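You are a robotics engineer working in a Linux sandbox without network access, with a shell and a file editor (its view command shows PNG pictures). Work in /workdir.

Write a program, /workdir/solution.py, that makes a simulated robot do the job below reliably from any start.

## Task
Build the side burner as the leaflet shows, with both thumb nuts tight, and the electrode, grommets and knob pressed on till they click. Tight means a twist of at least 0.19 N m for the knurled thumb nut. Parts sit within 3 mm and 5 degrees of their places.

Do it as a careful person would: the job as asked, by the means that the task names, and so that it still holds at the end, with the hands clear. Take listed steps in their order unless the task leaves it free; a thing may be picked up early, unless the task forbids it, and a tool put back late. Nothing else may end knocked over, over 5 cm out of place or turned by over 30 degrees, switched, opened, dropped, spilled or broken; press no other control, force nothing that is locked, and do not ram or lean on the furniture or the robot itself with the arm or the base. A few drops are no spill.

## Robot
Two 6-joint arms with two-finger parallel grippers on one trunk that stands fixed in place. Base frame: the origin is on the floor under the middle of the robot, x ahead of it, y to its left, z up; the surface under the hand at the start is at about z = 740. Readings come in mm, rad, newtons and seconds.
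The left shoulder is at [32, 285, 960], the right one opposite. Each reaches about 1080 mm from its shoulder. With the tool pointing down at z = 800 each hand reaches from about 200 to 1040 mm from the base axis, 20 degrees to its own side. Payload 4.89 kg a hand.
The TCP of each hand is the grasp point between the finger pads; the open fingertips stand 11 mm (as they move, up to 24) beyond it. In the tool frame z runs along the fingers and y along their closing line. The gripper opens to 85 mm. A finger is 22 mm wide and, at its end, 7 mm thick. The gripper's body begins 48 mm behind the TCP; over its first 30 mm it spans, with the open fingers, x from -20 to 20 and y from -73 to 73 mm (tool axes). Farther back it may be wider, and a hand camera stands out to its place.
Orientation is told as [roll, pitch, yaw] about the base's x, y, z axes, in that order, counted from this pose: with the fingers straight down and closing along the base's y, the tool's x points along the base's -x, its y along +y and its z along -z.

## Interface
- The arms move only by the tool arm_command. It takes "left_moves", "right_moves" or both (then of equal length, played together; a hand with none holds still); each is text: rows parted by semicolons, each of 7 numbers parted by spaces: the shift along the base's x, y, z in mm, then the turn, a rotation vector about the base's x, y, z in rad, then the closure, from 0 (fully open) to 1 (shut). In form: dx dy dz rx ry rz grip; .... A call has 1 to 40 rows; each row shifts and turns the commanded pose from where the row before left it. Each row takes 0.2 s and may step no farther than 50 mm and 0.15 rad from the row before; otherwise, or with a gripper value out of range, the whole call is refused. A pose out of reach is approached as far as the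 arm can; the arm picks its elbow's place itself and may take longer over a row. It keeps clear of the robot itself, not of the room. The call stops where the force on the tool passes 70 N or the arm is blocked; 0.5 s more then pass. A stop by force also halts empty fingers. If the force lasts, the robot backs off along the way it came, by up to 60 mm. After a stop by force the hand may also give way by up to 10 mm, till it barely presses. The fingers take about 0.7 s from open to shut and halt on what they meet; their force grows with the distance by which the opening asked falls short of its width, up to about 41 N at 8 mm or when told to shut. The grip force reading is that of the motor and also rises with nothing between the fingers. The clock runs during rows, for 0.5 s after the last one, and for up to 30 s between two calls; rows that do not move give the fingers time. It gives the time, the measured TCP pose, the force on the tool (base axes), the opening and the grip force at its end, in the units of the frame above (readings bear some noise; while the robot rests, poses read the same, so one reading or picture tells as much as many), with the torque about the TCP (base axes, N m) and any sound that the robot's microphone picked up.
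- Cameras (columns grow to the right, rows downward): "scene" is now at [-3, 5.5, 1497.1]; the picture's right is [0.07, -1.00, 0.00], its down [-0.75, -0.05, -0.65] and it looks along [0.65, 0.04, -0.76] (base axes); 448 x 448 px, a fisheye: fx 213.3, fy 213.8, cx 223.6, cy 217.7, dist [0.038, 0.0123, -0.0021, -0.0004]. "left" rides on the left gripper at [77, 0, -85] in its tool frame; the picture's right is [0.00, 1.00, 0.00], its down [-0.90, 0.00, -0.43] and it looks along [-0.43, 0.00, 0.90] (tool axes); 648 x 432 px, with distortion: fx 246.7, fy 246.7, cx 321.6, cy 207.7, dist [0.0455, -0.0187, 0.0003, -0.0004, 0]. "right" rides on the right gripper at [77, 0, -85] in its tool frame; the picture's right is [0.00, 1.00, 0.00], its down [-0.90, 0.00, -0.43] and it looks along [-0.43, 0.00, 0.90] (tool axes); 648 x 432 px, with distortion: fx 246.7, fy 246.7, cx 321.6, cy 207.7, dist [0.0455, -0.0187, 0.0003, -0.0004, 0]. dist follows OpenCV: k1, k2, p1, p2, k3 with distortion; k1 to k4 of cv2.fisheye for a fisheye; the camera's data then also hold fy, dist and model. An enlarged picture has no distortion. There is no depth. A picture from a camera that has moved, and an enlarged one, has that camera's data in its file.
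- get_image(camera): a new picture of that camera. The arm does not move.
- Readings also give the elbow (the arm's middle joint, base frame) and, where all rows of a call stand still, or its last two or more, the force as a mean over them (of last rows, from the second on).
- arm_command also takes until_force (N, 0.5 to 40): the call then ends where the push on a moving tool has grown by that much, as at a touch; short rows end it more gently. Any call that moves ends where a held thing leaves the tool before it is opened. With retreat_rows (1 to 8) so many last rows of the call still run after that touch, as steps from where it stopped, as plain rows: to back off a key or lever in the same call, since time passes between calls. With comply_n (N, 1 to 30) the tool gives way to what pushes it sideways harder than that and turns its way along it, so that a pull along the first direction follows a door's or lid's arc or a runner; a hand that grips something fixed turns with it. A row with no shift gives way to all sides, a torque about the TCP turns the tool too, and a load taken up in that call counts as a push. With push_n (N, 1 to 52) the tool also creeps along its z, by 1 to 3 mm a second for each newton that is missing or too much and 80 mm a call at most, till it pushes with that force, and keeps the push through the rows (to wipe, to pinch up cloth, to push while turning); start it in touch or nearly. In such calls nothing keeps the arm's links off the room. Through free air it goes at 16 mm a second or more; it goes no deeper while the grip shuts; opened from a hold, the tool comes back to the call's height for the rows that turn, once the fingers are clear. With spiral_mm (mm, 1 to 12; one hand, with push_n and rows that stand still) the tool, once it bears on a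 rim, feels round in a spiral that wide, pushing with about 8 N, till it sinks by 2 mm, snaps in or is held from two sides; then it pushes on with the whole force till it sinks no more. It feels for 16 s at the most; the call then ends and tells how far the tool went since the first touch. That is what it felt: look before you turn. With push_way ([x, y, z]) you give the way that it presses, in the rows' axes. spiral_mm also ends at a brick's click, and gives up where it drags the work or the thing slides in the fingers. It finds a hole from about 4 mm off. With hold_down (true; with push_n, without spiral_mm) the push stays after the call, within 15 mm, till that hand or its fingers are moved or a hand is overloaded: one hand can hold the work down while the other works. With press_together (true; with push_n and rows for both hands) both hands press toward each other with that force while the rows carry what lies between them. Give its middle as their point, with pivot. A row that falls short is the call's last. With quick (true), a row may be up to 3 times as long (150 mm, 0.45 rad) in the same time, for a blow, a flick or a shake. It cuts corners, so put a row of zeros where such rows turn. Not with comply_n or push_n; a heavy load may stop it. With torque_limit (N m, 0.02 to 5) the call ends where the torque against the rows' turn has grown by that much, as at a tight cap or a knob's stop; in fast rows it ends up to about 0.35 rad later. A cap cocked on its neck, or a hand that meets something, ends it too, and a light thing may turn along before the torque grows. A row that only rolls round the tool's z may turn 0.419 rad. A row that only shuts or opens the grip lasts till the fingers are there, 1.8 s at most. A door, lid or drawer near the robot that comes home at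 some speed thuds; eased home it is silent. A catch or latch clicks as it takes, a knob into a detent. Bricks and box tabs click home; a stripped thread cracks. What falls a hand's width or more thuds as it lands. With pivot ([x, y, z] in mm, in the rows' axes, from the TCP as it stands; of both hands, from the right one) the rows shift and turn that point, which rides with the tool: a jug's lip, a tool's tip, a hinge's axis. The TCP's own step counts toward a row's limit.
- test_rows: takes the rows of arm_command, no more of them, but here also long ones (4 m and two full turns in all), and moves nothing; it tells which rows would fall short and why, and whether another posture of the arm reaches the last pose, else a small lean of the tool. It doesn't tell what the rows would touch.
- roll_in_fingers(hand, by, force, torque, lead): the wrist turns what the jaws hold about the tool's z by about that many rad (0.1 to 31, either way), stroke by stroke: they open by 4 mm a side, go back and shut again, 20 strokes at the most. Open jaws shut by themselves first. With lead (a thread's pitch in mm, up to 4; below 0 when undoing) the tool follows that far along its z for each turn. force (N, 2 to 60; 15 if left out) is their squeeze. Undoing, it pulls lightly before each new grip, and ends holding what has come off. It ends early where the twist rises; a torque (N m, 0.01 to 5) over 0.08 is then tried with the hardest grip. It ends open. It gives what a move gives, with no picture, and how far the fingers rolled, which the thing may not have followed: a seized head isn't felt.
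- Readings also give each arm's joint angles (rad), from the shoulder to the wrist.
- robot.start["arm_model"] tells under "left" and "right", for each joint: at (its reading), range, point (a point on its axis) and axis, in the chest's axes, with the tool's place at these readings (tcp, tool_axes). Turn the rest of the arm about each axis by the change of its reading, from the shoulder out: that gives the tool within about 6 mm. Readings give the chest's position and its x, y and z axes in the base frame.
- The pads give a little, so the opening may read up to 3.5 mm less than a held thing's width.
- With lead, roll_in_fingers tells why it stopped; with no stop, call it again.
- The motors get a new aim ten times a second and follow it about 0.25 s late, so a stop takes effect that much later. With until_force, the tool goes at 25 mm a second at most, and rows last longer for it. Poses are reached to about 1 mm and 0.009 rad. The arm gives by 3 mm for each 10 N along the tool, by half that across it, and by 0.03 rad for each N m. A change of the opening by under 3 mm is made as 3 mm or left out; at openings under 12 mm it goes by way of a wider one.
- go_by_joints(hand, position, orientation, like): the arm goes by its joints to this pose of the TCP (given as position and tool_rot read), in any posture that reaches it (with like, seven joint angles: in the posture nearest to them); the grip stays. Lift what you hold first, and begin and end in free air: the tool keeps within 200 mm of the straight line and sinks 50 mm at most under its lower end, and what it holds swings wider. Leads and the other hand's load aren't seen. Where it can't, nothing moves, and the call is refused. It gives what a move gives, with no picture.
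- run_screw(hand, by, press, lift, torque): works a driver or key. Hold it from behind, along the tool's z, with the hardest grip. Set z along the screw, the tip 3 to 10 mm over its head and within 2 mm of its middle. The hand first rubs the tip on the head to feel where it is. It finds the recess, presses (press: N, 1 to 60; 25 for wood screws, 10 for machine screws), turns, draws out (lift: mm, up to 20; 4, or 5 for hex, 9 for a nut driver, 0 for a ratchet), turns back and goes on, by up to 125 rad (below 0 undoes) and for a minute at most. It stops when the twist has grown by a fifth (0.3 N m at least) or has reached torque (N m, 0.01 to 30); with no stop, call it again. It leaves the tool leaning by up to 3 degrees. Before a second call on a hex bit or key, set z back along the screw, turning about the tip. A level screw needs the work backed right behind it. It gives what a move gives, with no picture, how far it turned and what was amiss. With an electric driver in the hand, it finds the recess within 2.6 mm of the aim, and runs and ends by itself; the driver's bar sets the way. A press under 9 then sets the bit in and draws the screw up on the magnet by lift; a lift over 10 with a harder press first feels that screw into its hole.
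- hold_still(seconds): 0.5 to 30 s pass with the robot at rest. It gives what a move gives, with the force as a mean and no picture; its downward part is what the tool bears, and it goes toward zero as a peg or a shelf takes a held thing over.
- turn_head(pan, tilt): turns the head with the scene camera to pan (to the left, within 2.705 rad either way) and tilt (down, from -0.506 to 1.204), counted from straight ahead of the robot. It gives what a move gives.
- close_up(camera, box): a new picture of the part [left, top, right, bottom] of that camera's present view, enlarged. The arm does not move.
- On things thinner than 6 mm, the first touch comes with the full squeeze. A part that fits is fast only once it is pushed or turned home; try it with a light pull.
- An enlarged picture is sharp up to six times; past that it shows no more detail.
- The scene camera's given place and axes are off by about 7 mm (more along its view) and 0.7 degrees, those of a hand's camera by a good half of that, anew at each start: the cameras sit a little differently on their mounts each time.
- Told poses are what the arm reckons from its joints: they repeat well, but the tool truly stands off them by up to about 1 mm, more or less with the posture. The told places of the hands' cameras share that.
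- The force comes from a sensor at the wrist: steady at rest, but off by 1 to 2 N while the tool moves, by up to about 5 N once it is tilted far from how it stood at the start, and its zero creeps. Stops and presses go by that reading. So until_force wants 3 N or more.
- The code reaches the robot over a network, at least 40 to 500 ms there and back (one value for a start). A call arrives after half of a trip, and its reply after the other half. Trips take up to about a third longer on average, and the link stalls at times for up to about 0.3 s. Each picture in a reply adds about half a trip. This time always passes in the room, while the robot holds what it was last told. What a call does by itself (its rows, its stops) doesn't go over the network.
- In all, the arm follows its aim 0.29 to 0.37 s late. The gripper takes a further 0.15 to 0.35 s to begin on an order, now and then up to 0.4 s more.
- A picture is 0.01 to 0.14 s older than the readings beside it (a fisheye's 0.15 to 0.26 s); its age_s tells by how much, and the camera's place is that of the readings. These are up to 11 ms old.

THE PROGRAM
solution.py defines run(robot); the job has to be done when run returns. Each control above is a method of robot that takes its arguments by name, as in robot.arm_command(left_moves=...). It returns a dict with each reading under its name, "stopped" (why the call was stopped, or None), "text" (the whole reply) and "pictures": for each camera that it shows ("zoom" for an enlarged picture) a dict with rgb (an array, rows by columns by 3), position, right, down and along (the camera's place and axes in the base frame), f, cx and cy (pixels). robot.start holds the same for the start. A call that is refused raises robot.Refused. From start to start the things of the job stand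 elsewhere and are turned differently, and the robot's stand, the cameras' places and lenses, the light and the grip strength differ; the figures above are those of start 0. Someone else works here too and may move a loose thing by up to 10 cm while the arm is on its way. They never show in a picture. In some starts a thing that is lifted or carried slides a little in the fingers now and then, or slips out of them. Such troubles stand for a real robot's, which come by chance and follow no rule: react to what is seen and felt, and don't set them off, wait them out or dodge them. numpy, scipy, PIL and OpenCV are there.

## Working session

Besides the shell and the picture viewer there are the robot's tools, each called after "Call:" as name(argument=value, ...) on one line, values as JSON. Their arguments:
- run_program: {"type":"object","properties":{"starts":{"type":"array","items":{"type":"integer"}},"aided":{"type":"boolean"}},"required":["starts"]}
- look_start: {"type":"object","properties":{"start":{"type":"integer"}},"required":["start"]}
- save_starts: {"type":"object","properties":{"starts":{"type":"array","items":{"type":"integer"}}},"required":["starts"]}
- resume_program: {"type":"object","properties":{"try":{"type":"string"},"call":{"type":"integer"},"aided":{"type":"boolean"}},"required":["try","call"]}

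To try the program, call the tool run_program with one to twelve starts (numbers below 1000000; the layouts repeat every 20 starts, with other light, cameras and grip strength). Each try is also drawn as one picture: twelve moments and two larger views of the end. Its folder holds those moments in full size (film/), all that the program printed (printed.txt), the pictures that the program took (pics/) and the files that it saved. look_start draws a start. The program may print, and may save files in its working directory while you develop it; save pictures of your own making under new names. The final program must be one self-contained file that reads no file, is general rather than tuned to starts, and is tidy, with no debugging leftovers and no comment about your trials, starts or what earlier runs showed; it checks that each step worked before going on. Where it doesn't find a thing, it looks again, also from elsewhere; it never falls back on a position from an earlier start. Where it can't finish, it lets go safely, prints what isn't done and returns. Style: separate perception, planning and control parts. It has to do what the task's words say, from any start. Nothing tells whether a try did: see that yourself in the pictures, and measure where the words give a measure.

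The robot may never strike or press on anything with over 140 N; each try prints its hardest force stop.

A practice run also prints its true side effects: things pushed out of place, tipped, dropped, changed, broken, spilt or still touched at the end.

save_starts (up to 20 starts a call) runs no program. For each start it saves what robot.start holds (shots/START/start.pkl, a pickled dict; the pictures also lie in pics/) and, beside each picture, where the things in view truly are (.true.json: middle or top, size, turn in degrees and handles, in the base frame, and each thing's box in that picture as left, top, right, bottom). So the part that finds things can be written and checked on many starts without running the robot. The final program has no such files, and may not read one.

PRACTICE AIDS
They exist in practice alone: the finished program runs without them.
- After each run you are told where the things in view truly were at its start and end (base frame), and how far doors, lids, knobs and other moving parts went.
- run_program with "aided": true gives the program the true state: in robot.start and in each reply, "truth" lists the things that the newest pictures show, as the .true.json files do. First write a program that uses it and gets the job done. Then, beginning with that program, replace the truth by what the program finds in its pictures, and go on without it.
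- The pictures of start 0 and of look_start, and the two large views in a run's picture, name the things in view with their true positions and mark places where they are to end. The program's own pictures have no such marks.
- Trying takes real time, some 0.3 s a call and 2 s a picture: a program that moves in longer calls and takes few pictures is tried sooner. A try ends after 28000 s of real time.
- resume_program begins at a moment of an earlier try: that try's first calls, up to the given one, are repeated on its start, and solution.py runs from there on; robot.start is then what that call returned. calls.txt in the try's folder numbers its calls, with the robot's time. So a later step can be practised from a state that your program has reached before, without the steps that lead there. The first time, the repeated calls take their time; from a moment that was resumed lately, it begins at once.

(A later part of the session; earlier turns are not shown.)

```bash
cd /workdir/dev; cat src/80_job.py
```

```text
# ======================================================================================
# The job
# ======================================================================================

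ATTEMPTS = 12                                 # for each part
PRESSES = (12.0, 18.0, 23.0, 28.0, 34.0)      # a push fit gets these forces in turn, till it clicks
NUT_TORQUE = 0.3                              # N m
SEATED = 2.5                                  # the widest gap that may be felt under a part in its seat


class Builder:
    """Does the leaflet's steps in their order, with one hand at a time while the other one is parked."""

    def __init__(self, robot):
        self.hands = [Hand(robot, side) for side in ("left", "right")]
        self.scene = None
        self.surveys = 0
        self.in_doubt = False   # whether things may lie elsewhere than the scene says

    # ---- Moving about

    def park(self, hand):
        if not hand.parked:
            route = self.scene and Room(self.scene.around()).route(hand.arm, hand.pose, hand.parking, hand.blocks)
            hand.go(*(route or [hand.pose.shifted(UP * max(0, 950 - hand.pose.p[2])), hand.parking]))
            hand.parked = True

    def call_on(self, hand):
        """Leaves the table to this hand."""
        for other in self.hands:
            if other is not hand:
                self.park(other)

    def travel(self, hand, target):
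        self.call_on(hand)
        route = Room(self.scene.around()).route(hand.arm, hand.pose, target, hand.blocks)
        if route is None:
            hand.failed_at.append(target)
            raise Trouble(f"the {hand.side} hand has no way to its next place")
        hand.go(*route)

    # ---- Looking about

    def tour(self, hand, poses):
        """Pictures from poses high over the table."""
        self.call_on(hand)
        hand.asked_opening, views = FULL_OPENING, []
        for pose in filter(None, map(hand.arm.within_reach, poses)):
            route = Room(self.scene.around()).route(hand.arm, hand.pose, pose, hand.blocks) if self.scene else [pose]
            if route:
                hand.go(*route)
                views.append(hand.look())
        return views

    def find_pan(self, views):
        """The bare pan's rough pose from these views, or else from new ones."""
        more = (view for hand in self.hands for view in self.tour(hand, survey_poses(hand.arm)))
        pan = next(filter(None, map(spot_pan, itertools.chain(views, more))), None)
        if pan is None:
            raise Trouble("the pan isn't to be seen")
        return pan

    def calibrate(self, hand, pan):
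        """Finds how the hand's camera sits on its mount. Gives the pan's pose and the views."""
        for _ in range(3):
            views = self.tour(hand, calibration_poses(hand.arm, pan))
            mount, fitted, fits = calibrate(views, pan)
            dbg('calibrated', hand.side, mount.p, turn_of(mount.R), fitted.p, fitted.yaw, np.array(fits) * 10)  #D
            if len(fits) > 4 and min(fits) > 0.15:
                hand.mount = mount
                return fitted, views
            pan = self.find_pan(views[::-1])
        raise Trouble(f"the {hand.side} camera doesn't show the pan well")

    def prepare(self):
        """Calibrates the cameras on the pan and finds all things."""
        pan, close, wide = self.find_pan([hand.first_view for hand in self.hands]), [], []
        for hand in self.hands:
            pan, of_pan = self.calibrate(hand, pan)
            of_table = self.tour(hand, survey_poses(hand.arm))
            hand.table_tint = table_tint_in(of_table)
            for view in of_pan + of_table:
                view.table_tint = hand.table_tint
            close, wide = close + of_pan, wide + of_table
        self.scene = Scene(pan)
        self.scene.others.append(find_leaflet(wide, pan))
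        take_stock(self.scene, close + wide)
        dbg_scene(self.scene)  #D

    def survey(self):
        """Looks over the table anew, for the things that aren't where they were."""
        views = []
        for hand in sorted(self.hands, key=lambda hand: hand.parked):
            views += self.tour(hand, survey_poses(hand.arm, self.surveys))
        self.surveys, self.in_doubt = self.surveys + 1, False
        take_stock(self.scene, views)
        dbg_scene(self.scene)  #D

    def study(self, hand, thing):
        """Looks closely at a loose part and brings its pose up to date."""
        others, views = self.scene.around(thing), []
        hand.asked_opening = FULL_OPENING
        for pose in viewpoints(hand, thing, others, 2):
            self.travel(hand, pose)
            views.append(hand.look(thing.skin, 12))
        found = examine(thing, views, others) if views else None
        dbg_thing('studied', hand, thing, found)  #D
        if found is None:
            self.scene.others.remove(thing)
            self.scene.mistaken.append(thing)
            self.in_doubt = True
            raise Trouble(f"the {thing.kind.name} isn't where it was seen")
        thing.pose = found.pose

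    # ---- Handling

    def choose(self, seat):
        """The next transfer that brings a part nearer to the seat."""
        scene = self.scene
        if self.in_doubt or not scene.loose(seat.kind):
            self.survey()
        for thing in sorted(scene.loose(seat.kind), key=lambda thing: norm(thing.middle - scene.pan.pose(seat.pose.p))):
            hand = min(self.hands, key=lambda hand: norm(thing.middle - hand.arm.hub) + 100 * hand.parked)
            self.study(hand, thing)
            transfer = plan_step(self.hands, thing, seat, scene)
            if transfer and transfer.hand is not hand:
                self.study(transfer.hand, thing)
                transfer = plan_step(self.hands, thing, seat, scene)
            if transfer:
                return transfer
        self.in_doubt = True
        raise Trouble(f"no {seat.kind.name} is to be seen within reach")

    def take(self, transfer):
        """Grips the part and lifts it."""
        hand, thing = transfer.hand, transfer.thing
        back = run_up(thing.pose @ transfer.hold)
        hand.asked_opening = transfer.opening
        self.travel(hand, (thing.pose @ transfer.hold).shifted(back))
        shift = confirm(thing, hand.look(thing.skin), self.scene.around(thing))
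        if shift is None:
            hand.failed_at.append(hand.pose)
            raise Trouble(f"the {thing.kind.name} has moved")
        thing.pose = thing.pose.shifted(shift)
        grasp = thing.pose @ transfer.hold
        if hand.feel(grasp.shifted(0.5 * back), grasp, 20.0):
            hand.failed_at.append(grasp)
            raise Trouble(f"the fingers met something on their way to the {thing.kind.name}")
        hand.set_opening(max(0.0, transfer.width - thing.kind.squeeze))
        dbg_hand('gripped', hand, grasp)  #D
        if not hand.grips() or hand.opening > transfer.width + 4:
            hand.failed_at.append(grasp)
            raise Trouble(f"the fingers didn't get the {thing.kind.name}")
        self.scene.others.remove(thing)
        hand.kind, hand.hold = thing.kind, transfer.hold
        hand.go(hand.pose.shifted(UP * LIFT), speed=100)

    def check_hold(self, hand):
        """Looks at how the part sits in the fingers."""
        if hand.grips():
            view = hand.look(hand.held.skin, 8)
            seen = held_pose(hand.held, view, self.scene.around())
            dbg_thing('held', hand, hand.held, seen and Thing(hand.kind, seen))  #D
            if seen:
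                hand.hold = seen.inverse() @ view.tool
        if not hand.grips():
            raise Trouble(f"the {hand.kind.name} has left the fingers")

    def aim(self, hand, goal, target):
        """Carries the part over its target and looks at both. Gives the tool's pose at which the part is there."""
        scene = self.scene
        self.travel(hand, (target @ hand.hold).shifted(UP * goal.rise))
        self.check_hold(hand)
        if goal.seat:
            views = hand.look(), hand.look(target(hand.kind.shape.skin), 35)
            pan = track_pan(scene, *views, [hand.held, *scene.others])
            if pan is None:
                self.in_doubt = True
                raise Trouble("the pan isn't where it was")
            target = pan @ scene.pan.pose.inverse() @ target
            scene.pan.pose = pan
        if goal.turns == 24:
            held = hand.held.pose
            target = Pose(target.p, turn(swing(held.axis, target.axis)) @ held.R)
        return target @ hand.hold

    def insert(self, hand, seat, home):
        """Lowers the held part into its seat, and fixes it there. Tells whether that worked."""
        def gap():
            return hand.measured.p[2] - home.p[2]

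        home = dbg_disturb(home)  #D
        hand.snapped = False
        touched = hand.feel(home.shifted(UP * (seat.depth + 3)), home.shifted(UP * -5))
        dbg_hand('touched', hand, home)  #D
        if not touched or not hand.grips() or gap() > seat.depth + 4:
            return False
        if gap() > seat.free_gap:
            hand.push(10.0, spiral_mm=3.5)
            dbg_hand('spiral', hand, home)  #D
            hand.push(2.0)
            dbg_hand('eased', hand, home)  #D
            if gap() > seat.free_gap:
                return False
        if seat.fixing == "press":
            for force in PRESSES:
                if not hand.snapped:
                    hand.push(force)
                    dbg_hand(f'pressed {force}', hand, home)  #D
            hand.push(2.0)
            dbg_hand('eased', hand, home)  #D
            return hand.snapped
        if seat.fixing == "screw":
            hand.kind = None
            tight = any(hand.screw(STUD_PITCH, NUT_TORQUE) for _ in range(5))
            dbg_hand('screwed', hand, home)  #D
            return tight and gap() < SEATED
        return True

    def put(self, transfer):
        """Brings the held part into its seat."""
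        hand, goal, scene = transfer.hand, transfer.goal, self.scene
        seat = goal.seat
        in_pan = scene.pan.pose.inverse() @ transfer.target
        for _ in range(3):
            home = self.aim(hand, goal, scene.pan.pose @ in_pan)
            fixed = self.insert(hand, seat, home)
            if fixed or not hand.kind:
                break
            hand.go(hand.pose.shifted(UP * goal.rise), speed=60)
        else:
            hand.failed_at.append(home)
            raise Trouble(f"the {seat.kind.name} doesn't go in")
        hand.let_go(max(transfer.opening, hand.opening))
        part = Thing(seat.kind, scene.pan.pose @ in_pan)
        seen = sits(part, hand.look(part.skin, 10), scene.around())
        dbg_thing('built', hand, part, part)  #D
        if not fixed or not seen or (seat.fixing == "press" and not hand.snapped):
            scene.others.append(part)
            raise Trouble(f"the {seat.kind.name} doesn't sit as it should")
        scene.filled.append(seat)

    def set_down(self, hand, home):
        """Lowers the held part till it rests, which it should with the tool at home, and lets go of it."""
        hand.feel(home.shifted(UP * 3), home.shifted(UP * -8))
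        dbg_hand('set down', hand, home)  #D
        part = hand.held
        hand.let_go(hand.opening + 12)
        self.scene.others.append(part)

    def recover(self, transfer):
        """Frees the hand after a trouble: a part that it holds goes back to where it came from."""
        hand = transfer.hand
        if hand.kind and hand.grips():
            try:
                self.set_down(hand, self.aim(hand, Goal(transfer.thing.pose, 1, TABLE_Z, 25.0), transfer.thing.pose))
                return
            except Trouble:
                if hand.kind and hand.grips():
                    hand.feel(hand.pose.shifted(UP * -100), hand.pose.shifted(UP * -110))
        self.in_doubt |= hand.kind is not None
        if hand.kind or hand.pose.p[2] < (transfer.thing.pose @ transfer.hold).p[2] + LIFT:
            hand.let_go(min(FULL_OPENING, max(transfer.opening, hand.opening + 5)))

    def fill(self, seat):
        """Gets a part into the seat. Tells whether that worked."""
        for hand in self.hands:
            hand.failed_at.clear()
        for _ in range(ATTEMPTS):
            transfer = None
            try:
                dbg_checkpoint(self)  #D
                transfer = self.choose(seat)
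                dbg_transfer(transfer)  #D
                self.take(transfer)
                if transfer.goal.seat:
                    self.put(transfer)
                    return True
                self.set_down(transfer.hand, self.aim(transfer.hand, transfer.goal, transfer.target))
            except Trouble as trouble:
                print(f"Trying anew, as {trouble}.")
                dbg('TROUBLE', trouble)  #D
                if transfer:
                    self.recover(transfer)
        return False

    def build(self):
        """Gives the seats that are left without their part."""
        seats = [seat for step in STEPS for seat in step]
        try:
            self.prepare()
            for step in STEPS:
                if not all([seat in self.scene.filled or self.fill(seat) for seat in step]):
                    break
            for hand in self.hands:
                self.park(hand)
        except Trouble as trouble:
            print(f"Giving up, as {trouble}.")
        return [seat for seat in seats if not self.scene or seat not in self.scene.filled]


def run(robot):
    builder = Builder(robot)  #F
    builder = dbg_builder(robot)  #D
    left = builder.build()
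    print("Not done: " + ", ".join(seat.kind.name for seat in left) if left else "The burner is built.")
    dbg_end()  #D
```

```bash
cd /workdir/dev; cat src/20_view.py
```

```text
# ======================================================================================
# Perception: cameras and edges
# ======================================================================================

DIRECTIONS = 8
SHINE = np.float32([1, -0.3, 0.3])   # weights of the channels that set bright steel off from the table
COLOURS = ("table", "wood", "red", "brass", "dark", "pale")


def tint(logs):
    """Redness, blueness and brightness from the logarithms of a picture's channels."""
    return np.stack([logs[..., 0] - logs[..., 1], logs[..., 2] - logs[..., 1], logs.mean(-1)], -1)


def colour_maps(relative_tint):
    """How surely (0 to 1) each pixel has each of COLOURS, from its tint against the green table's."""
    def over(values, level, width):
        return np.clip(0.5 + (values - level) / width, 0, 1)

    red, blue, bright = np.moveaxis(relative_tint, -1, 0)
    grey = over(red + 0.5 * blue, 0.1, 0.06) * over(red, 0.05, 0.04) * over(-red, -0.42, 0.1) * over(blue, -0.04, 0.04)
    return {"table": over(-np.abs(red), -0.07, 0.05) * over(-np.abs(blue), -0.09, 0.06),
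            "wood": over(red, 0.14, 0.06) * over(-red, -0.4, 0.1) * over(-blue, 0.045, 0.04) * over(blue, -0.27, 0.1),
            "red": over(red, 0.48, 0.16) * over(blue, -0.28, 0.1),
            "brass": over(-blue, 0.32, 0.12) * over(red, 0.15, 0.1),
            "dark": grey * over(-bright, 0.1, 0.2),
            "pale": grey * over(bright, -0.3, 0.2)}


def edge_maps(logs):
    """How surely (0 to 1) an edge runs through each pixel, for each of DIRECTIONS across it."""
    dx, dy = (cv2.Sobel(logs, cv2.CV_32F, k, 1 - k, scale=1 / 8) for k in (1, 0))
    xx, yy, xy = (dx * dx).sum(-1), (dy * dy).sum(-1), (dx * dy).sum(-1)
    strength, across = (xx + yy) / (xx + yy + 0.06 ** 2), np.arctan2(2 * xy, xx - yy)
    return [strength * np.maximum(np.cos(across - 2 * math.pi * k / DIRECTIONS), 0) for k in range(DIRECTIONS)]


class Camera:
    """The lens of a picture, at a pose of the tool. mount is its true pose in the frame of its told one."""

    def __init__(self, picture, tool, opening, mount):
        self.tool, self.told = tool, tool @ CAMERA_ON_TOOL
        self.pose = self.told @ mount
        self.focal = vec(picture["f"], picture.get("fy", picture["f"]))
        self.middle = vec(picture["cx"], picture["cy"]) - 0.5
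        self.distortion = np.array(picture.get("dist", np.zeros(5)), float)
        self.size = vec(*np.shape(picture["rgb"])[1::-1])
        self.opening, self.fingers = opening, finger_blocks(opening)

    @property
    def eye(self):
        return self.pose.p

    def project(self, points, pose=None):
        local = (pose or self.pose).local(points)
        depth = np.maximum(local[..., 2], 1e-3)
        x, y = np.clip(local[..., 0] / depth, -1.9, 1.9), np.clip(local[..., 1] / depth, -1.3, 1.3)
        k1, k2, p1, p2, k3 = self.distortion
        r2 = x * x + y * y
        stretch = 1 + r2 * (k1 + r2 * (k2 + r2 * k3))
        bent = np.stack([x * stretch + 2 * p1 * x * y + p2 * (r2 + 2 * x * x),
                         y * stretch + p1 * (r2 + 2 * y * y) + 2 * p2 * x * y], -1)
        return np.where(local[..., 2:] > 1, bent * self.focal + self.middle, -1e4)

    def pixel_size(self, points):
        return np.maximum(self.pose.local(points)[..., 2], 1) / self.focal[0]

    def inside(self, pixels, border=2):
        return ((pixels >= border) & (pixels < self.size - 1 - border)).all(-1)

    def behind_fingers(self, points, margin=1.0):
        local, eye = self.tool.local(points), self.tool.local(self.eye)
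        return np.any([block.hides(local, eye, margin) for block in self.fingers], 0)

    def behind(self, things, points):
        """Which of the points the things hide."""
        hidden = np.zeros(len(points), bool)
        way = unit(points - self.eye)
        for thing in things:
            middle = thing.middle - self.eye
            close = middle @ middle - (way @ middle) ** 2 < thing.kind.radius ** 2
            if close.any():
                hidden[close] |= thing.kind.shape.hides(thing.pose.local(points[close]), thing.pose.local(self.eye))
        return hidden

    def shows(self, points, things, border=2):
        return self.inside(self.project(points), border) & ~self.behind_fingers(points) & ~self.behind(things, points)


class View(Camera):
    """One picture of a hand's camera; table_tint is the table's colour in that camera."""

    def __init__(self, picture, opening, mount, table_tint):
        u, _, vt = np.linalg.svd(np.array([picture["right"], picture["down"], picture["along"]], float).T)
        super().__init__(picture, Pose(picture["position"], u @ vt) @ CAMERA_ON_TOOL.inverse(), opening, mount)
        self.rgb = np.asarray(picture["rgb"])[..., :3]
        self.table_tint = table_tint

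    @property
    @functools.lru_cache(6)
    def logs(self):
        return np.log(cv2.GaussianBlur(self.rgb.astype(np.float32), (0, 0), 0.8) + 12)

    def colours(self):
        return colour_maps(tint(self.logs) - self.table_tint)

    def free_pixels(self, margin=3.0):
        """A mask of the pixels that the gripper doesn't cover."""
        mask = np.ones(self.rgb.shape[:2], np.uint8)
        for block in self.fingers:
            skin = Block(block.low - margin, block.high + margin).skin(12)
            pixels = self.project(self.tool(skin))
            pixels = pixels[pixels[:, 0] > -1e4]
            cv2.fillConvexPoly(mask, cv2.convexHull(np.round(pixels).astype(np.int32)), 0)
        return mask

    def sample(self, image, pixels):
        flat = np.asarray(pixels, np.float32).reshape(-1, pixels.shape[-2], 2)
        found = cv2.remap(image, flat, None, cv2.INTER_LINEAR, borderMode=cv2.BORDER_REPLICATE)
        return found.reshape(pixels.shape[:-1] + image.shape[2:])

    @functools.lru_cache(16)
    def cues(self, grain):
        """Maps (-100 to 100) of the edges in each direction and of each colour, with grain pixels to a cell."""
        small = cv2.resize(self.rgb.astype(np.float32), None, fx=1 / grain, fy=1 / grain, interpolation=cv2.INTER_AREA)
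        logs = np.log(cv2.GaussianBlur(small, (0, 0), 0.7) + 12)
        maps = [*edge_maps(logs), *colour_maps(tint(logs) - self.table_tint).values()]
        return np.pad(np.dstack([np.int8(200 * sure - 100) for sure in maps]), ((1, 1), (1, 1), (0, 0)))


class Plan:
    """A level grid of points, onto which pictures are redrawn as if from straight above."""

    def __init__(self, low, high, z, cell):
        self.low, self.cell, self.z = np.array(low[:2], float), cell, z
        x, y = np.meshgrid(np.arange(low[0], high[0], cell), np.arange(low[1], high[1], cell))
        self.points = np.stack([x, y, np.full_like(x, z)], -1)

    def draw(self, view, image):
        """The redrawn image, and where it holds anything."""
        pixels = view.project(self.points)
        free = view.sample(view.free_pixels() * np.uint8(255), pixels) > 250
        return view.sample(image, pixels), view.inside(pixels) & free

    def place(self, cells):
        cells = np.asarray(cells, float)
        return np.concatenate([self.low + cells * self.cell, np.full(cells.shape[:-1] + (1,), self.z)], -1)

    def cells(self, points):
        return (np.asarray(points)[..., :2] - self.low) / self.cell


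class EdgeMatch:
    """The picture's edges that lie next to a shape's visible edges, within reach mm."""

    def __init__(self, view, shape, pose, reach, others=()):
        points, tangents = shape.edges(pose.local(view.eye))
        world = pose(points)
        keep = view.shows(world, others)
        self.view, self.points, world = view, points[keep], world[keep]
        self.scale = view.pixel_size(world)
        pixels = view.project(world)
        self.normal = unit(view.project(pose(self.points + 0.2 * tangents[keep])) - pixels)[:, ::-1] * (1, -1)
        self.target, self.weight = pixels, np.zeros(len(pixels))
        if len(pixels):
            scale = float(np.median(self.scale))
            self._search(pixels, max(1.5, reach / scale), shape.line_width and shape.line_width / scale)

    def _colours(self, pixels, offsets):
        across = pixels[:, None] + offsets[:, None] * self.normal[:, None]
        along = (self.normal[:, ::-1] * (1, -1))[:, None]
        return sum(self.view.sample(self.view.logs, across + k * along) for k in (-1.5, 0, 1.5)) / 3

    def _search(self, pixels, reach, line_width):
        step = max(0.5, reach / 24)
        offsets = step * np.arange(-math.ceil(reach / step) - 1, math.ceil(reach / step) + 2)
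        if line_width:
            def shine(offset):
                return self._colours(pixels, offsets + offset) @ SHINE
            middle = (shine(-0.3 * line_width) + shine(0) + shine(0.3 * line_width)) / 3
            beside = 0.5 * line_width + 2
            change = 1.5 * np.maximum(middle - np.maximum(shine(-beside), shine(beside)), 0)
        else:
            change = self._colours(pixels, offsets + 2 * step) - self._colours(pixels, offsets - 2 * step)
            change = np.linalg.norm(change, axis=-1)
        peak = (change[:, 1:-1] >= change[:, :-2]) & (change[:, 1:-1] > change[:, 2:])
        strength = change ** 2 / (change ** 2 + 0.15 ** 2)
        best = 1 + np.argmax(peak * (change ** 0.7 * np.exp(-(offsets / reach) ** 2))[:, 1:-1], 1)
        rows = np.arange(len(pixels))
        before, here, after = (change[rows, best + k] for k in (-1, 0, 1))
        fraction = np.clip(0.5 * (before - after) / np.minimum(before - 2 * here + after, -1e-9), -1, 1)
        self.target = pixels + (offsets[best] + fraction * step)[:, None] * self.normal
        self.weight = strength[rows, best] * peak[rows, best - 1]

    def gaps(self, pose, camera=None):
        return np.sum((self.view.project(pose(self.points), camera) - self.target) * self.normal, -1) * self.scale


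def settle(gaps_of, weight, count, spread, stiffness):
    """The count parameters that close the gaps best, ignoring gaps much wider than spread."""
    values, step = np.zeros(count), 1e-3
    gaps = gaps_of(values)
    slopes = np.stack([(gaps_of(step * one) - gaps) / step for one in np.eye(count)], 1)
    for _ in range(5):
        trust = weight / (1 + ((gaps + slopes @ values) / spread) ** 2) ** 2
        weighted = slopes.T * trust
        values = np.linalg.solve(weighted @ slopes + np.diag(stiffness * np.ones(count)), -weighted @ gaps)
    return values


def freedoms(shifts=(), turns=(), size=20.0):
    """Columns of twists: shifts along and turns about the given axes, the turns scaled to move size by 1 mm."""
    return np.array([[*axis, 0, 0, 0] for axis in shifts] + [[0, 0, 0, *(axis / size)] for axis in turns]).T


def fit_pose(kind, pose, views, free, reaches=(3, 2, 1.2, 0.8, 0.6), others=(), riders=(), stiffness=0.05):
    """Moves a thing, as free allows, onto the pictures' edges. Gives its pose and how well it fits (0 to 1).

    others may hide it; riders have a kind and a pose in its frame, and move with it.
    """
    support = 0.0
    places = [Pose()] + [rider.pose for rider in riders]
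    for reach in reaches:
        members = [Thing(kind, pose)] + [Thing(rider.kind, pose @ rider.pose) for rider in riders]
        matches = [(place, EdgeMatch(view, member.kind.shape, member.pose, reach,
                                     [*others, *(other for other in members if other is not member)]))
                   for view in views for place, member in zip(places, members)]
        weight = np.concatenate([match.weight for _, match in matches])
        if weight.sum() < 4:
            return pose, 0.0

        def gaps_of(values):
            moved = pose.nudged(free @ values, kind.middle)
            return np.concatenate([match.gaps(moved @ place) for place, match in matches])

        values = settle(gaps_of, weight, free.shape[1], reach * 0.7, stiffness)
        slack = np.maximum(0.35, 0.7 * np.concatenate([match.scale for _, match in matches]))
        support = float(np.mean(weight * np.exp(-0.5 * (gaps_of(values) / slack) ** 2)))
        pose = pose.nudged(free @ values, kind.middle)
    return pose, support


LEVEL = freedoms((EX, EY), (UP,), 80.0)


def spot_pan(view):
    """The pan's rough pose, from the pattern of its dark holes; None where that isn't seen."""
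    plan = Plan(view.eye - 520, view.eye + 520, TABLE_Z + PAN_HEIGHT, 1.5)
    bright, valid = plan.draw(view, view.logs.mean(2))
    around = cv2.morphologyEx(bright, cv2.MORPH_CLOSE, cv2.getStructuringElement(cv2.MORPH_ELLIPSE, (21, 21)))
    dark = (around - bright > 0.45) & valid
    _, _, stats, middles = cv2.connectedComponentsWithStats(dark.astype(np.uint8))
    width, height, area = (stats[:, 2:] * (plan.cell, plan.cell, plan.cell ** 2)).T
    spots = plan.place(middles[(area > 20) & (np.maximum(width, height) < 34) & (area > 0.45 * width * height)])
    pattern = np.array([*GROMMET_HOLES, ELECTRODE_HOLE, STEM])
    best, best_score = None, 3.3
    for (i, j), (a, b) in itertools.product(itertools.permutations(range(4), 2), itertools.combinations(spots, 2)):
        if abs(norm(b - a) / norm(pattern[j] - pattern[i]) - 1) > 0.06:
            continue
        axes = spin(bearing(b - a) - bearing(pattern[j] - pattern[i]))
        pose = Pose((a + b) / 2 - axes @ (pattern[i] + pattern[j]) / 2, axes)
        miss = np.linalg.norm(pose(pattern)[:, None] - spots, axis=-1).min(1)
        hits = np.exp(-0.5 * (miss / 6) ** 2)
        if hits.sum() > best_score and hits[4:].max() > 0.5:
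            best, best_score = pose, hits.sum()
    return best


def calibrate(views, pan):
    """Finds the camera's true mount and the pan's pose from views of the bare pan with the hand turned.

    Also gives how well the views then show the pan (0 to 1), each one by itself.
    """
    mount, matches = Pose(), []
    for view in views:
        seen = spot_pan(view)
        own, _ = fit_pose(PAN_KIND, seen if seen and norm(seen.p - pan.p) < 30 else pan, [view], LEVEL, (6, 4))
        own, _ = fit_pose(PAN_KIND, own, [view], freedoms(np.eye(3), np.eye(3), 100.0), (5, 3, 2, 1.2))
        matches.append(EdgeMatch(view, PAN, own, 1.2))
    camera_free, pan_free = freedoms(np.eye(3), np.eye(3), 200.0), freedoms(np.eye(3), (UP,), 100.0)
    for spread in (20, 5, 1, 0.5, 0.4):
        weight = np.concatenate([match.weight for match in matches] + [[20.0]])

        def gaps_of(values):
            moved, pose = mount.nudged(camera_free @ values[:6]), pan.nudged(pan_free @ values[6:])
            height = 0.1 * (pose.p[2] - TABLE_Z - PAN_HEIGHT)
            return np.concatenate([match.gaps(pose, match.view.told @ moved) for match in matches] + [[height]])

        values = settle(gaps_of, weight, 10, spread, 1e-3)
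        mount, pan = mount.nudged(camera_free @ values[:6]), pan.nudged(pan_free @ values[6:])
        for view in views:
            view.pose = view.told @ mount
        if spread <= 1:
            matches = [EdgeMatch(view, PAN, pan, 1.0) for view in views]
    return mount, pan, [np.mean(match.weight * np.exp(-0.5 * (match.gaps(pan) / 0.6) ** 2)) for match in matches]
```

```bash
cd /workdir/dev; cat src/30_find.py
```

```text
# ======================================================================================
# Perception: finding things
# ======================================================================================

STEEP = 0.8   # a part that tilts more than this lies rather than stands


def table_tint_in(views):
    """The tint of the table, which is the greenest large surface in the views."""
    plan = Plan((330, -650), (1050, 650), TABLE_Z, 6.0)
    seen = np.vstack([drawn[valid] for drawn, valid in (plan.draw(view, tint(view.logs)) for view in views)])
    greenest = np.percentile(seen[:, 0], 15)
    return np.median(seen[np.abs(seen[:, 0] - greenest) < 0.03], 0)


class Outline:
    """What a view should show of a thing: edges, with the thing's colour inside them and another outside."""

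    def __init__(self, view, kind, pose, others, cell):
        shape, eye = kind.shape, pose.local(view.eye)
        points, tangents = shape.edges(eye)
        stride = max(1, len(points) // 90)
        points, tangents = points[::stride], tangents[::stride]
        world = pose(points)
        seen = ~view.behind_fingers(world) & ~view.behind(others, world)
        points, tangents, world = points[seen], tangents[seen], world[seen]
        pixel = float(view.pixel_size(pose(kind.middle)))
        self.view, self.grain = view, 2 ** max(0, round(2 * math.log2(cell / pixel)) / 2)
        self.maps = view.cues(self.grain)
        along = view.project(pose(points + 0.2 * tangents)) - view.project(world)
        direction = np.round(np.arctan2(along[:, 0], -along[:, 1]) / math.pi * DIRECTIONS).astype(int) % DIRECTIONS
        self.points, self.layer, self.weight = world, direction, np.ones(len(world))
        if kind.colour in COLOURS:
            aside = unit(np.cross(tangents, eye - points)) * 1.6 * pixel * self.grain
            probes = np.vstack([points + aside, points - aside])
            rays = unit(probes - eye)
            inside = shape.hides(probes + rays * 2 * kind.radius, eye)
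            weight = np.where(inside, 0.5, -0.5)
            weight *= ~view.behind([other for other in others if other.kind.colour == kind.colour],
                                   pose(probes + rays * 250))
            if kind.shiny:
                depth = pose(probes)[:, 2] - pose(shape.skin)[:, 2].max() + 2.5
                weight *= ~inside | shape.hides(probes - rays * (depth / (rays @ pose.R[2]))[:, None], eye)
            self.points = np.vstack([world, pose(probes)])
            self.layer = np.r_[direction, np.full(len(probes), DIRECTIONS + COLOURS.index(kind.colour))]
            self.weight = np.r_[self.weight, weight]
        self.weight *= stride * shape.pitch / (pixel * self.grain)

    def evidence(self, shifts):
        """For each shift of the thing, what speaks for it less what speaks against it; and the most there could be."""
        pixels = self.view.project(self.points + shifts[:, None])
        cells = np.clip(np.floor((pixels + 0.5) / self.grain) + 1, 0, vec(*self.maps.shape[1::-1]) - 1).astype(int)
        found = self.maps[cells[..., 1], cells[..., 0], self.layer]
        return found @ self.weight / 100, (found != 0) @ np.abs(self.weight)


def grid(span, step, axes=(EX, EY)):
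    """Shifts in a disc of the plane of the two axes."""
    ticks = step * np.arange(-(span // step), span // step + 1)
    return np.array([a * axes[0] + b * axes[1] for a in ticks for b in ticks if math.hypot(a, b) <= span + step / 2])


def search(kind, poses, shifts, views, others, cell):
    """Each of the poses at its best shift, with the evidence for it; the best first."""
    found = []
    for pose in poses:
        evidence = sum(Outline(view, kind, pose, others, cell).evidence(shifts)[0] for view in views)
        best = int(np.argmax(evidence))
        found.append((float(evidence[best]), pose.shifted(shifts[best])))
    return sorted(found, key=lambda pair: -pair[0])


def likeness(kind, pose, views, others, cell):
    """The evidence for the thing at this pose, and its share (-1 to 1) of the most there could be."""
    evidence, most = np.sum([Outline(view, kind, pose, others, cell).evidence(np.zeros((1, 3))) for view in views], 0)
    return float(evidence[0]), float(evidence[0] / max(most[0], 6 * kind.radius / cell))


def rested(kind, axes, middle, floor):
    """The pose with these axes that has its middle over the given point and its lowest point on the floor."""
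    place = middle - axes @ kind.middle
    return Pose((*place[:2], floor - (kind.shape.skin @ axes[2]).min()), axes)


def postures(kind, step, tilts):
    """The axes, about step apart, in which a thing of this kind may be found at these tilts."""
    if not kind.tumbles:
        return [spin(angle) for angle in (np.arange(0, 2 * math.pi / kind.sameness, step) if kind.sameness else [0])]
    counts = [max(1, round(2 * math.pi * math.sin(tilt) / step)) for tilt in tilts]
    return [spin(2 * math.pi * k / count) @ turn(EY * tilt) for tilt, count in zip(tilts, counts) for k in range(count)]


def floors_at(point, things, margin=12.0):
    """The heights on which a thing within margin of this point may rest."""
    floors = [TABLE_Z]
    for thing in things:
        if thing.kind in (PAN_KIND, BOARD_KIND):
            slab = thing.kind.shape.solids[0]
            top = thing.pose.p[2] + slab.high[2]
            local = thing.pose.local(point)[:2]
            outside = np.maximum(slab.low[:2] - local, local - slab.high[:2]).max()
            floors = [top] if outside < -margin else floors + [top] if outside < margin else floors
    return floors


def best_views(views, point, others, count):
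    """The views that show the point largest."""
    showing = [view for view in views if view.shows(point[None], others, 8)[0]]
    return sorted(showing, key=lambda view: norm(view.eye - point) / view.focal[0])[:count]


def turning(kind, pose):
    """The axes about which a turn of the thing can be seen, as long as it stays at rest."""
    return (UP,) if kind.sameness or abs(pose.axis[2]) < 0.99 else ()


def best_of(kind, poses, shifts, views, others, cell, freedoms_of):
    """The best of the poses, shifted and fitted to the views, as a thing; and the evidence for it."""
    rated = []
    for _, pose in search(kind, poses, shifts, views, others, cell)[:4]:
        pose, _ = fit_pose(kind, pose, views, freedoms_of(pose), (2 * cell, cell, 0.7 * cell, 0.7 * cell), others)
        rated.append((*likeness(kind, pose, views, others, 0.7 * cell), pose))
    evidence, share, pose = max(rated, key=lambda entry: entry[0])
    return Thing(kind, pose, share), evidence


def place_near(kind, point, views, others, span, cell):
    """The thing of this kind that the views show best within span of the point."""
    step, shifts = np.clip(3.5 * cell / kind.radius, 0.1, 0.45), grid(span, cell)
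    floors = floors_at(point, others)
    poses = [rested(kind, axes, point, floor) for axes in postures(kind, step, (0, math.pi / 2, math.pi))
             for floor in floors]
    thing, evidence = best_of(kind, poses, shifts, views, others, cell,
                              lambda pose: freedoms((EX, EY), turning(kind, pose), kind.radius))
    may_lean = kind.tumbles and len(views) > 1 and len(floors_at(point, others, kind.radius + 5)) > 1
    if may_lean and thing.score > -0.15:
        poses = [rested(kind, axes, point, TABLE_Z + 1) for axes in postures(kind, 0.45, (0.5, 1.0, 2.1, 2.6))]
        leaning, more = best_of(kind, poses, shifts, views, others, cell,
                                lambda pose: freedoms(np.eye(3), pose.R.T[:2], kind.radius))
        if more > max(evidence, 0) * 1.15 + 10:
            return leaning
    return thing


def bright_lines(view):
    """How surely (0 to 1) each pixel lies on a thin bright line."""
    shine = np.log(view.rgb.astype(np.float32) + 12) @ SHINE
    ridge = cv2.morphologyEx(cv2.GaussianBlur(shine, (0, 0), 0.6), cv2.MORPH_TOPHAT, np.ones((5, 5)))
    return cv2.GaussianBlur(np.clip(ridge / 0.2 - 0.25, 0, 1), (0, 0), 0.7)


class TableMap:
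    """The views' colours, redrawn from above and merged."""

    def __init__(self, views, others, z=TABLE_Z + 12):
        self.plan = Plan((280, -760), (1160, 760), z, 3.0)
        self.views, self.others = views, others
        merged = self.merge(self.plan, lambda view: np.dstack(list(view.colours().values())))
        self.colours = dict(zip(COLOURS, np.moveaxis(merged, -1, 0)))
        _, labels, stats, _ = cv2.connectedComponentsWithStats((self.colours["table"] > 0.6).astype(np.uint8))
        green = np.argwhere(labels == 1 + np.argmax(stats[1:, cv2.CC_STAT_AREA]))[:, ::-1]
        whole = cv2.fillConvexPoly(np.zeros(labels.shape, np.uint8), cv2.convexHull(green.astype(np.int32)), 1)
        self.on_table = cv2.erode(whole, np.ones((11, 11)), borderValue=0)
        for thing in others:
            if thing.kind is LEAFLET_KIND:
                behind = self.plan.cells(thing.pose([(-3, -214, 0), (-3, 214, 0), (600, 214, 0), (600, -214, 0)]))
                cv2.fillConvexPoly(self.on_table, np.round(behind).astype(np.int32), 0)

    def merge(self, plan, image_of):
        total, weights = 0.0, 1e-3
        for view in self.views:
            drawn, valid = plan.draw(view, image_of(view))
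            valid[valid] = ~view.behind(self.others, plan.points[valid])
            weight = (valid * (300 / np.linalg.norm(plan.points - view.eye, axis=-1)) ** 4)[..., None]
            total, weights = total + weight * drawn.reshape(valid.shape + (-1,)), weights + weight
        return (total / weights).astype(np.float32)

    def spots(self, colour, radius, count, taken=()):
        """Points around which, within radius, there is most of the colour."""
        present = self.colours[colour] * self.on_table
        for thing in taken:
            for column, row in np.unique(np.round(self.plan.cells(thing.skin)).astype(int), axis=0):
                cv2.circle(present, (column, row), 2, 0, -1)
        cells = round(radius / self.plan.cell)
        disc = cv2.getStructuringElement(cv2.MORPH_ELLIPSE, (2 * cells + 1, 2 * cells + 1)).astype(np.float32)
        cover = cv2.GaussianBlur(cv2.filter2D(present, -1, disc / disc.sum()), (0, 0), 0.25 * cells)
        cover -= 0.7 * cv2.GaussianBlur(present, (0, 0), 2 * cells)
        points = []
        while len(points) < count and cover.max() > 0.04:
            peak = np.unravel_index(np.argmax(cover), cover.shape)[::-1]
            points.append(self.plan.place(peak))
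            cv2.circle(cover, tuple(map(int, peak)), round(1.7 * cells), 0, -1)
        return points

    def guard_poses(self, count):
        """Poses at which thin bright lines, at the height of a wind guard's top edge, meet at a right angle."""
        plan = Plan((280, -760), (1160, 760), TABLE_Z + GUARD_HEIGHT, 2.0)
        lines = cv2.morphologyEx(self.merge(plan, bright_lines)[..., 0], cv2.MORPH_TOPHAT, np.ones((5, 5)))
        lines *= cv2.resize(self.on_table, lines.shape[::-1])
        length = round(GUARD_LEG / plan.cell)

        def leg(angle):
            kernel = np.zeros((2 * length + 1, 2 * length + 1), np.uint8)
            end = length * (1 + heading(angle)[:2])
            cv2.line(kernel, (length, length), tuple(map(int, np.round(end))), 255, 1, cv2.LINE_AA)
            return np.maximum(cv2.filter2D(lines, -1, np.float32(kernel / kernel.sum())), 0)

        best, best_angle, poses = np.zeros_like(lines), np.zeros_like(lines), []
        for first in np.linspace(0, math.pi / 2, 30, endpoint=False):
            angles = first + np.arange(4) * math.pi / 2
            legs = [leg(angle) for angle in angles]
            for angle, one, other in zip(angles, legs, legs[1:] + legs):
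                best_angle[one * other > best] = angle
                best = np.maximum(best, one * other)
        for _ in range(count):
            row, column = map(int, np.unravel_index(np.argmax(best), best.shape))
            poses.append(Pose(plan.place((column, row)) - UP * GUARD_HEIGHT, spin(best_angle[row, column])))
            cv2.circle(best, (column, row), 12, 0, -1)
        return poses


def find_leaflet(views, pan):
    """The leaflet, which stands somewhere behind the pan and faces the robot."""
    poses = [Pose((pan.p[0] + 200, pan.p[1], TABLE_Z), spin(angle)) for angle in np.arange(-0.6, 0.61, 0.1)]
    others = [Thing(PAN_KIND, pan)]
    pose = search(LEAFLET_KIND, poses, grid(220, 12), views, others, 12)[0][1]
    pose, _ = fit_pose(LEAFLET_KIND, pose, views, freedoms((EX, EY), (UP,), 200), (20, 10, 5, 3), others)
    return Thing(LEAFLET_KIND, pose, likeness(LEAFLET_KIND, pose, views, others, 5)[1])


def overlapping(a, b):
    """Whether the two things can't both be there."""
    if norm(a.middle - b.middle) > a.kind.radius + b.kind.radius:
        return False
    small, large = sorted((a, b), key=lambda thing: thing.kind.radius)
    if small.kind is large.kind and norm(a.middle - b.middle) < 0.8 * a.kind.radius:
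        return True
    if large.kind in (PAN_KIND, BOARD_KIND):
        return large.kind.shape.solids[0].distance(large.pose.local(small.skin)).min() < -5
    return np.linalg.norm(large.skin - small.middle, axis=1).min() < 0.35 * min(small.kind.radius, 20)


def place_at_spot(kind, spot, views, others):
    """The thing of this kind that the views show best near a spot of its colour; None if none shows that place."""
    cell = np.clip(kind.radius / 25, 1.5, 5)
    showing = best_views(views, spot + UP * 5, others, 3)
    if not showing:
        return None
    thing = place_near(kind, spot, showing, others, np.clip(0.5 * kind.radius, 10, 35), cell)
    showing = best_views(views, thing.middle + UP * 5, others, 3)
    return Thing(kind, thing.pose, likeness(kind, thing.pose, showing, others, 0.7 * cell)[1]) if showing else None


def place_guard(pose, views, others):
    """A wind guard fitted to the views near this pose; None if none shows that place."""
    showing = best_views(views, pose(vec(20, 20, GUARD_HEIGHT)), others, 4)
    if not showing:
        return None
    pose, support = fit_pose(GUARD_KIND, pose, showing, LEVEL, (5, 2.5, 1.5), others)
    return Thing(GUARD_KIND, pose, support - 0.2)


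def find_things(views, table, known, wanted, mistaken=()):
    """Looks for as many things of each kind as wanted says, besides the known ones. Gives those found."""
    things = list(known)
    for kind in sorted(wanted, key=lambda kind: -kind.radius):
        if kind is GUARD_KIND:
            candidates = [place_guard(pose, views, things) for pose in table.guard_poses(wanted[kind] + 3)]
        else:
            taken = [thing for thing in things if thing.kind.colour == kind.colour]
            spots = table.spots(kind.colour, kind.radius * (0.75 if kind.tumbles else 0.95), wanted[kind] + 3, taken)
            candidates = [place_at_spot(kind, spot, views, things) for spot in spots]
        count = 0
        for thing in sorted(filter(None, candidates), key=lambda thing: -thing.score + 0.3 * sum(
                other.kind is kind and norm(other.middle - thing.middle) < 12 for other in mistaken)):
            dbg2('   ',kind.name,thing.middle,round(thing.pose.tilt,2),round(thing.score,2))  #D
            if count < wanted[kind] and thing.score > 0.05 and not any(overlapping(thing, other) for other in things):
                things.append(thing)
                count += 1
    return things[len(known):]


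def still_there(thing, views, others):
    """Whether the views show the thing at its place, or don't show that place at all."""
    showing = best_views(views, thing.middle + UP * 5, others, 3)
    if not showing or thing.kind is LEAFLET_KIND:
        return True
    if thing.kind is GUARD_KIND:
        return fit_pose(GUARD_KIND, thing.pose, showing, LEVEL, (3, 1.5), others)[1] > 0.25
    cell = np.clip(thing.kind.radius / 25, 1.5, 5)
    pose = search(thing.kind, [thing.pose], grid(2 * cell, cell), showing, others, cell)[0][1]
    return likeness(thing.kind, pose, showing, others, cell)[1] > 0.05


def take_stock(scene, views):
    """Brings the scene up to date with views of the whole table."""
    scene.others = [thing for thing in scene.others if still_there(thing, views, scene.around(thing))]
    table = TableMap(views, [scene.pan, *scene.loose(LEAFLET_KIND)])
    wanted = {kind: scene.missing(kind) for kind in (BOARD_KIND, *PART_KINDS) if scene.missing(kind) > 0}
    scene.others += find_things(views, table, scene.around(), wanted, scene.mistaken)
    scene.table = scene.table or table


def with_pointer(pose, views):
    """A knob's pose, turned about its axis as its red pointer shows; None where that isn't seen."""
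    spots = grid(13, 0.25)
    points = pose(spots + UP * KNOB_TOP)
    red = np.zeros(len(spots))
    for view in views:
        if unit(view.eye - points[0]) @ pose.axis > 0.4:
            red += view.sample(view.colours()["red"], view.project(points)[None])[0] * ~view.behind_fingers(points)
    stripe = spots[red > 0.5 * max(red.max(), 0.8)]
    if len(stripe) < 120:
        return None
    along = np.linalg.eigh(np.cov(stripe.T))[1][:, -1]
    outward = unit(stripe.mean(0))
    return pose @ Pose(R=spin(bearing(-(along * np.sign(along @ outward) + 0.25 * outward))))


def examine(thing, views, others):
    """The thing as close views show it near its supposed place; None if it isn't there."""
    kind = thing.kind
    if kind is GUARD_KIND:
        pose, support = fit_pose(kind, thing.pose, views, LEVEL, (7, 4, 2, 1), others)
        return Thing(kind, pose, support) if support > 0.45 else None
    found = place_near(kind, thing.middle, views, others, 8, np.clip(kind.radius / 25, 0.8, 2.5))
    if found.score < 0.1:
        return None
    if kind.tumbles:
        axes = spin(bearing(found.pose.axis)) @ turn(EY * found.pose.tilt)
        found.pose = Pose(found.middle - axes @ kind.middle, axes)
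    if kind is KNOB_KIND and found.pose.tilt < STEEP:
        found.pose = with_pointer(found.pose, views)
    return found if found.pose else None


def confirm(thing, view, others):
    """The level shift that brings the thing to where the view shows it; None if it isn't near its place."""
    kind = thing.kind
    pose, support = fit_pose(kind, thing.pose, [view], freedoms((EX, EY)), (2.5, 1.5, 0.8), others, stiffness=1.0)
    seen = support - 0.3 if kind is GUARD_KIND else likeness(kind, pose, [view], others, 0.8)[1]
    dbg('    confirm',(pose.p-thing.pose.p).round(2),round(support,2),round(seen,2))  #D
    return pose.p - thing.pose.p if seen > 0 else None


def held_pose(thing, view, others):
    """Where the view shows a thing that is supposed to be in the fingers at its pose; None if it can't tell.

    Between the pads it can only have slid along them, and turned about its axis or the line on which they close.
    """
    kind, (across, closing, along) = thing.kind, view.tool.R.T
    rolls = np.arange(-0.16, 0.17, 0.08) if kind is BASE_KIND else [0.0]
    free = freedoms((across, closing, along), (closing, thing.pose.axis)[:min(2, len(rolls))], kind.radius)
    if kind is GROMMET_KIND:
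        kind = replace(kind, shape=Squashed(kind.shape, closing @ thing.pose.R, view.opening / kind.handles[0].width))
    reaches, pad = (2.5, 1.5, 1, 0.7), thing.pose.local(view.tool(UP * 18))
    fits = [fit_pose(kind, thing.pose, [view], free[:, :3], reaches, stiffness=3)]
    if kind is not GUARD_KIND:
        turned = [thing.pose.nudged(np.r_[0, 0, 0, closing * angle], pad) @ Pose(R=spin(roll))
                  for angle in np.arange(-0.32, 0.33, 0.08) for roll in rolls]
        slid = search(kind, turned, grid(7, 0.8, (across, along)), [view], others, 0.85)[:9]
        fits += [fit_pose(kind, pose, [view], free, reaches, stiffness=3) for _, pose in slid]

    def merit(fit):
        turned_by = norm(turn_of(fit[0].R @ thing.pose.R.T))
        return fit[1] - 0.015 * norm(fit[0](pad) - thing.pose(pad)) - 0.2 * turned_by - 0.04 * (turned_by > 1e-6)

    pose, support = max(fits, key=merit)
    dbg('    held',*[(np.round(view.tool.R.T@(p(pad)-thing.pose(pad)),2),np.round(view.tool.R.T@turn_of(p.R@thing.pose.R.T),2)[1:],round(e,2)) for p,e in (fits[0],max(fits[1:] or fits,key=merit))])  #D
    if kind is KNOB_KIND:
        pose = with_pointer(pose, [view]) or pose
    return pose if support > 0.2 else None


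def sits(thing, view, others):
    """Whether the view shows a part at the pose that it should have."""
    kind = thing.kind
    pose, support = fit_pose(kind, thing.pose, [view], freedoms((EX, EY)), (1.5, 1, 0.7), others, stiffness=1.0)
    dbg('    sits', pose.p - thing.pose.p, support, likeness(kind, pose, [view], others, 0.8)[1])  #D
    return support > 0.15 and norm(pose.p - thing.pose.p) < 2.5


def track_pan(scene, wide, close, others):
    """The pan's pose from a wide view, refined where a close view looks; None if it isn't near its place."""
    pose, support = fit_pose(PAN_KIND, scene.pan.pose, [wide], LEVEL, (6, 3, 1.5, 1), others, scene.filled)
    near, fit = fit_pose(PAN_KIND, pose, [close], freedoms((EX, EY)), (1.5, 1, 0.7), others, scene.filled, 3.0)
    dbg('    pan',(pose.p-scene.pan.pose.p).round(2),round(pose.yaw-scene.pan.pose.yaw,4),round(support,2),(near.p-pose.p).round(2),round(fit,2))  #D
    return near if support > 0.22 else None
```

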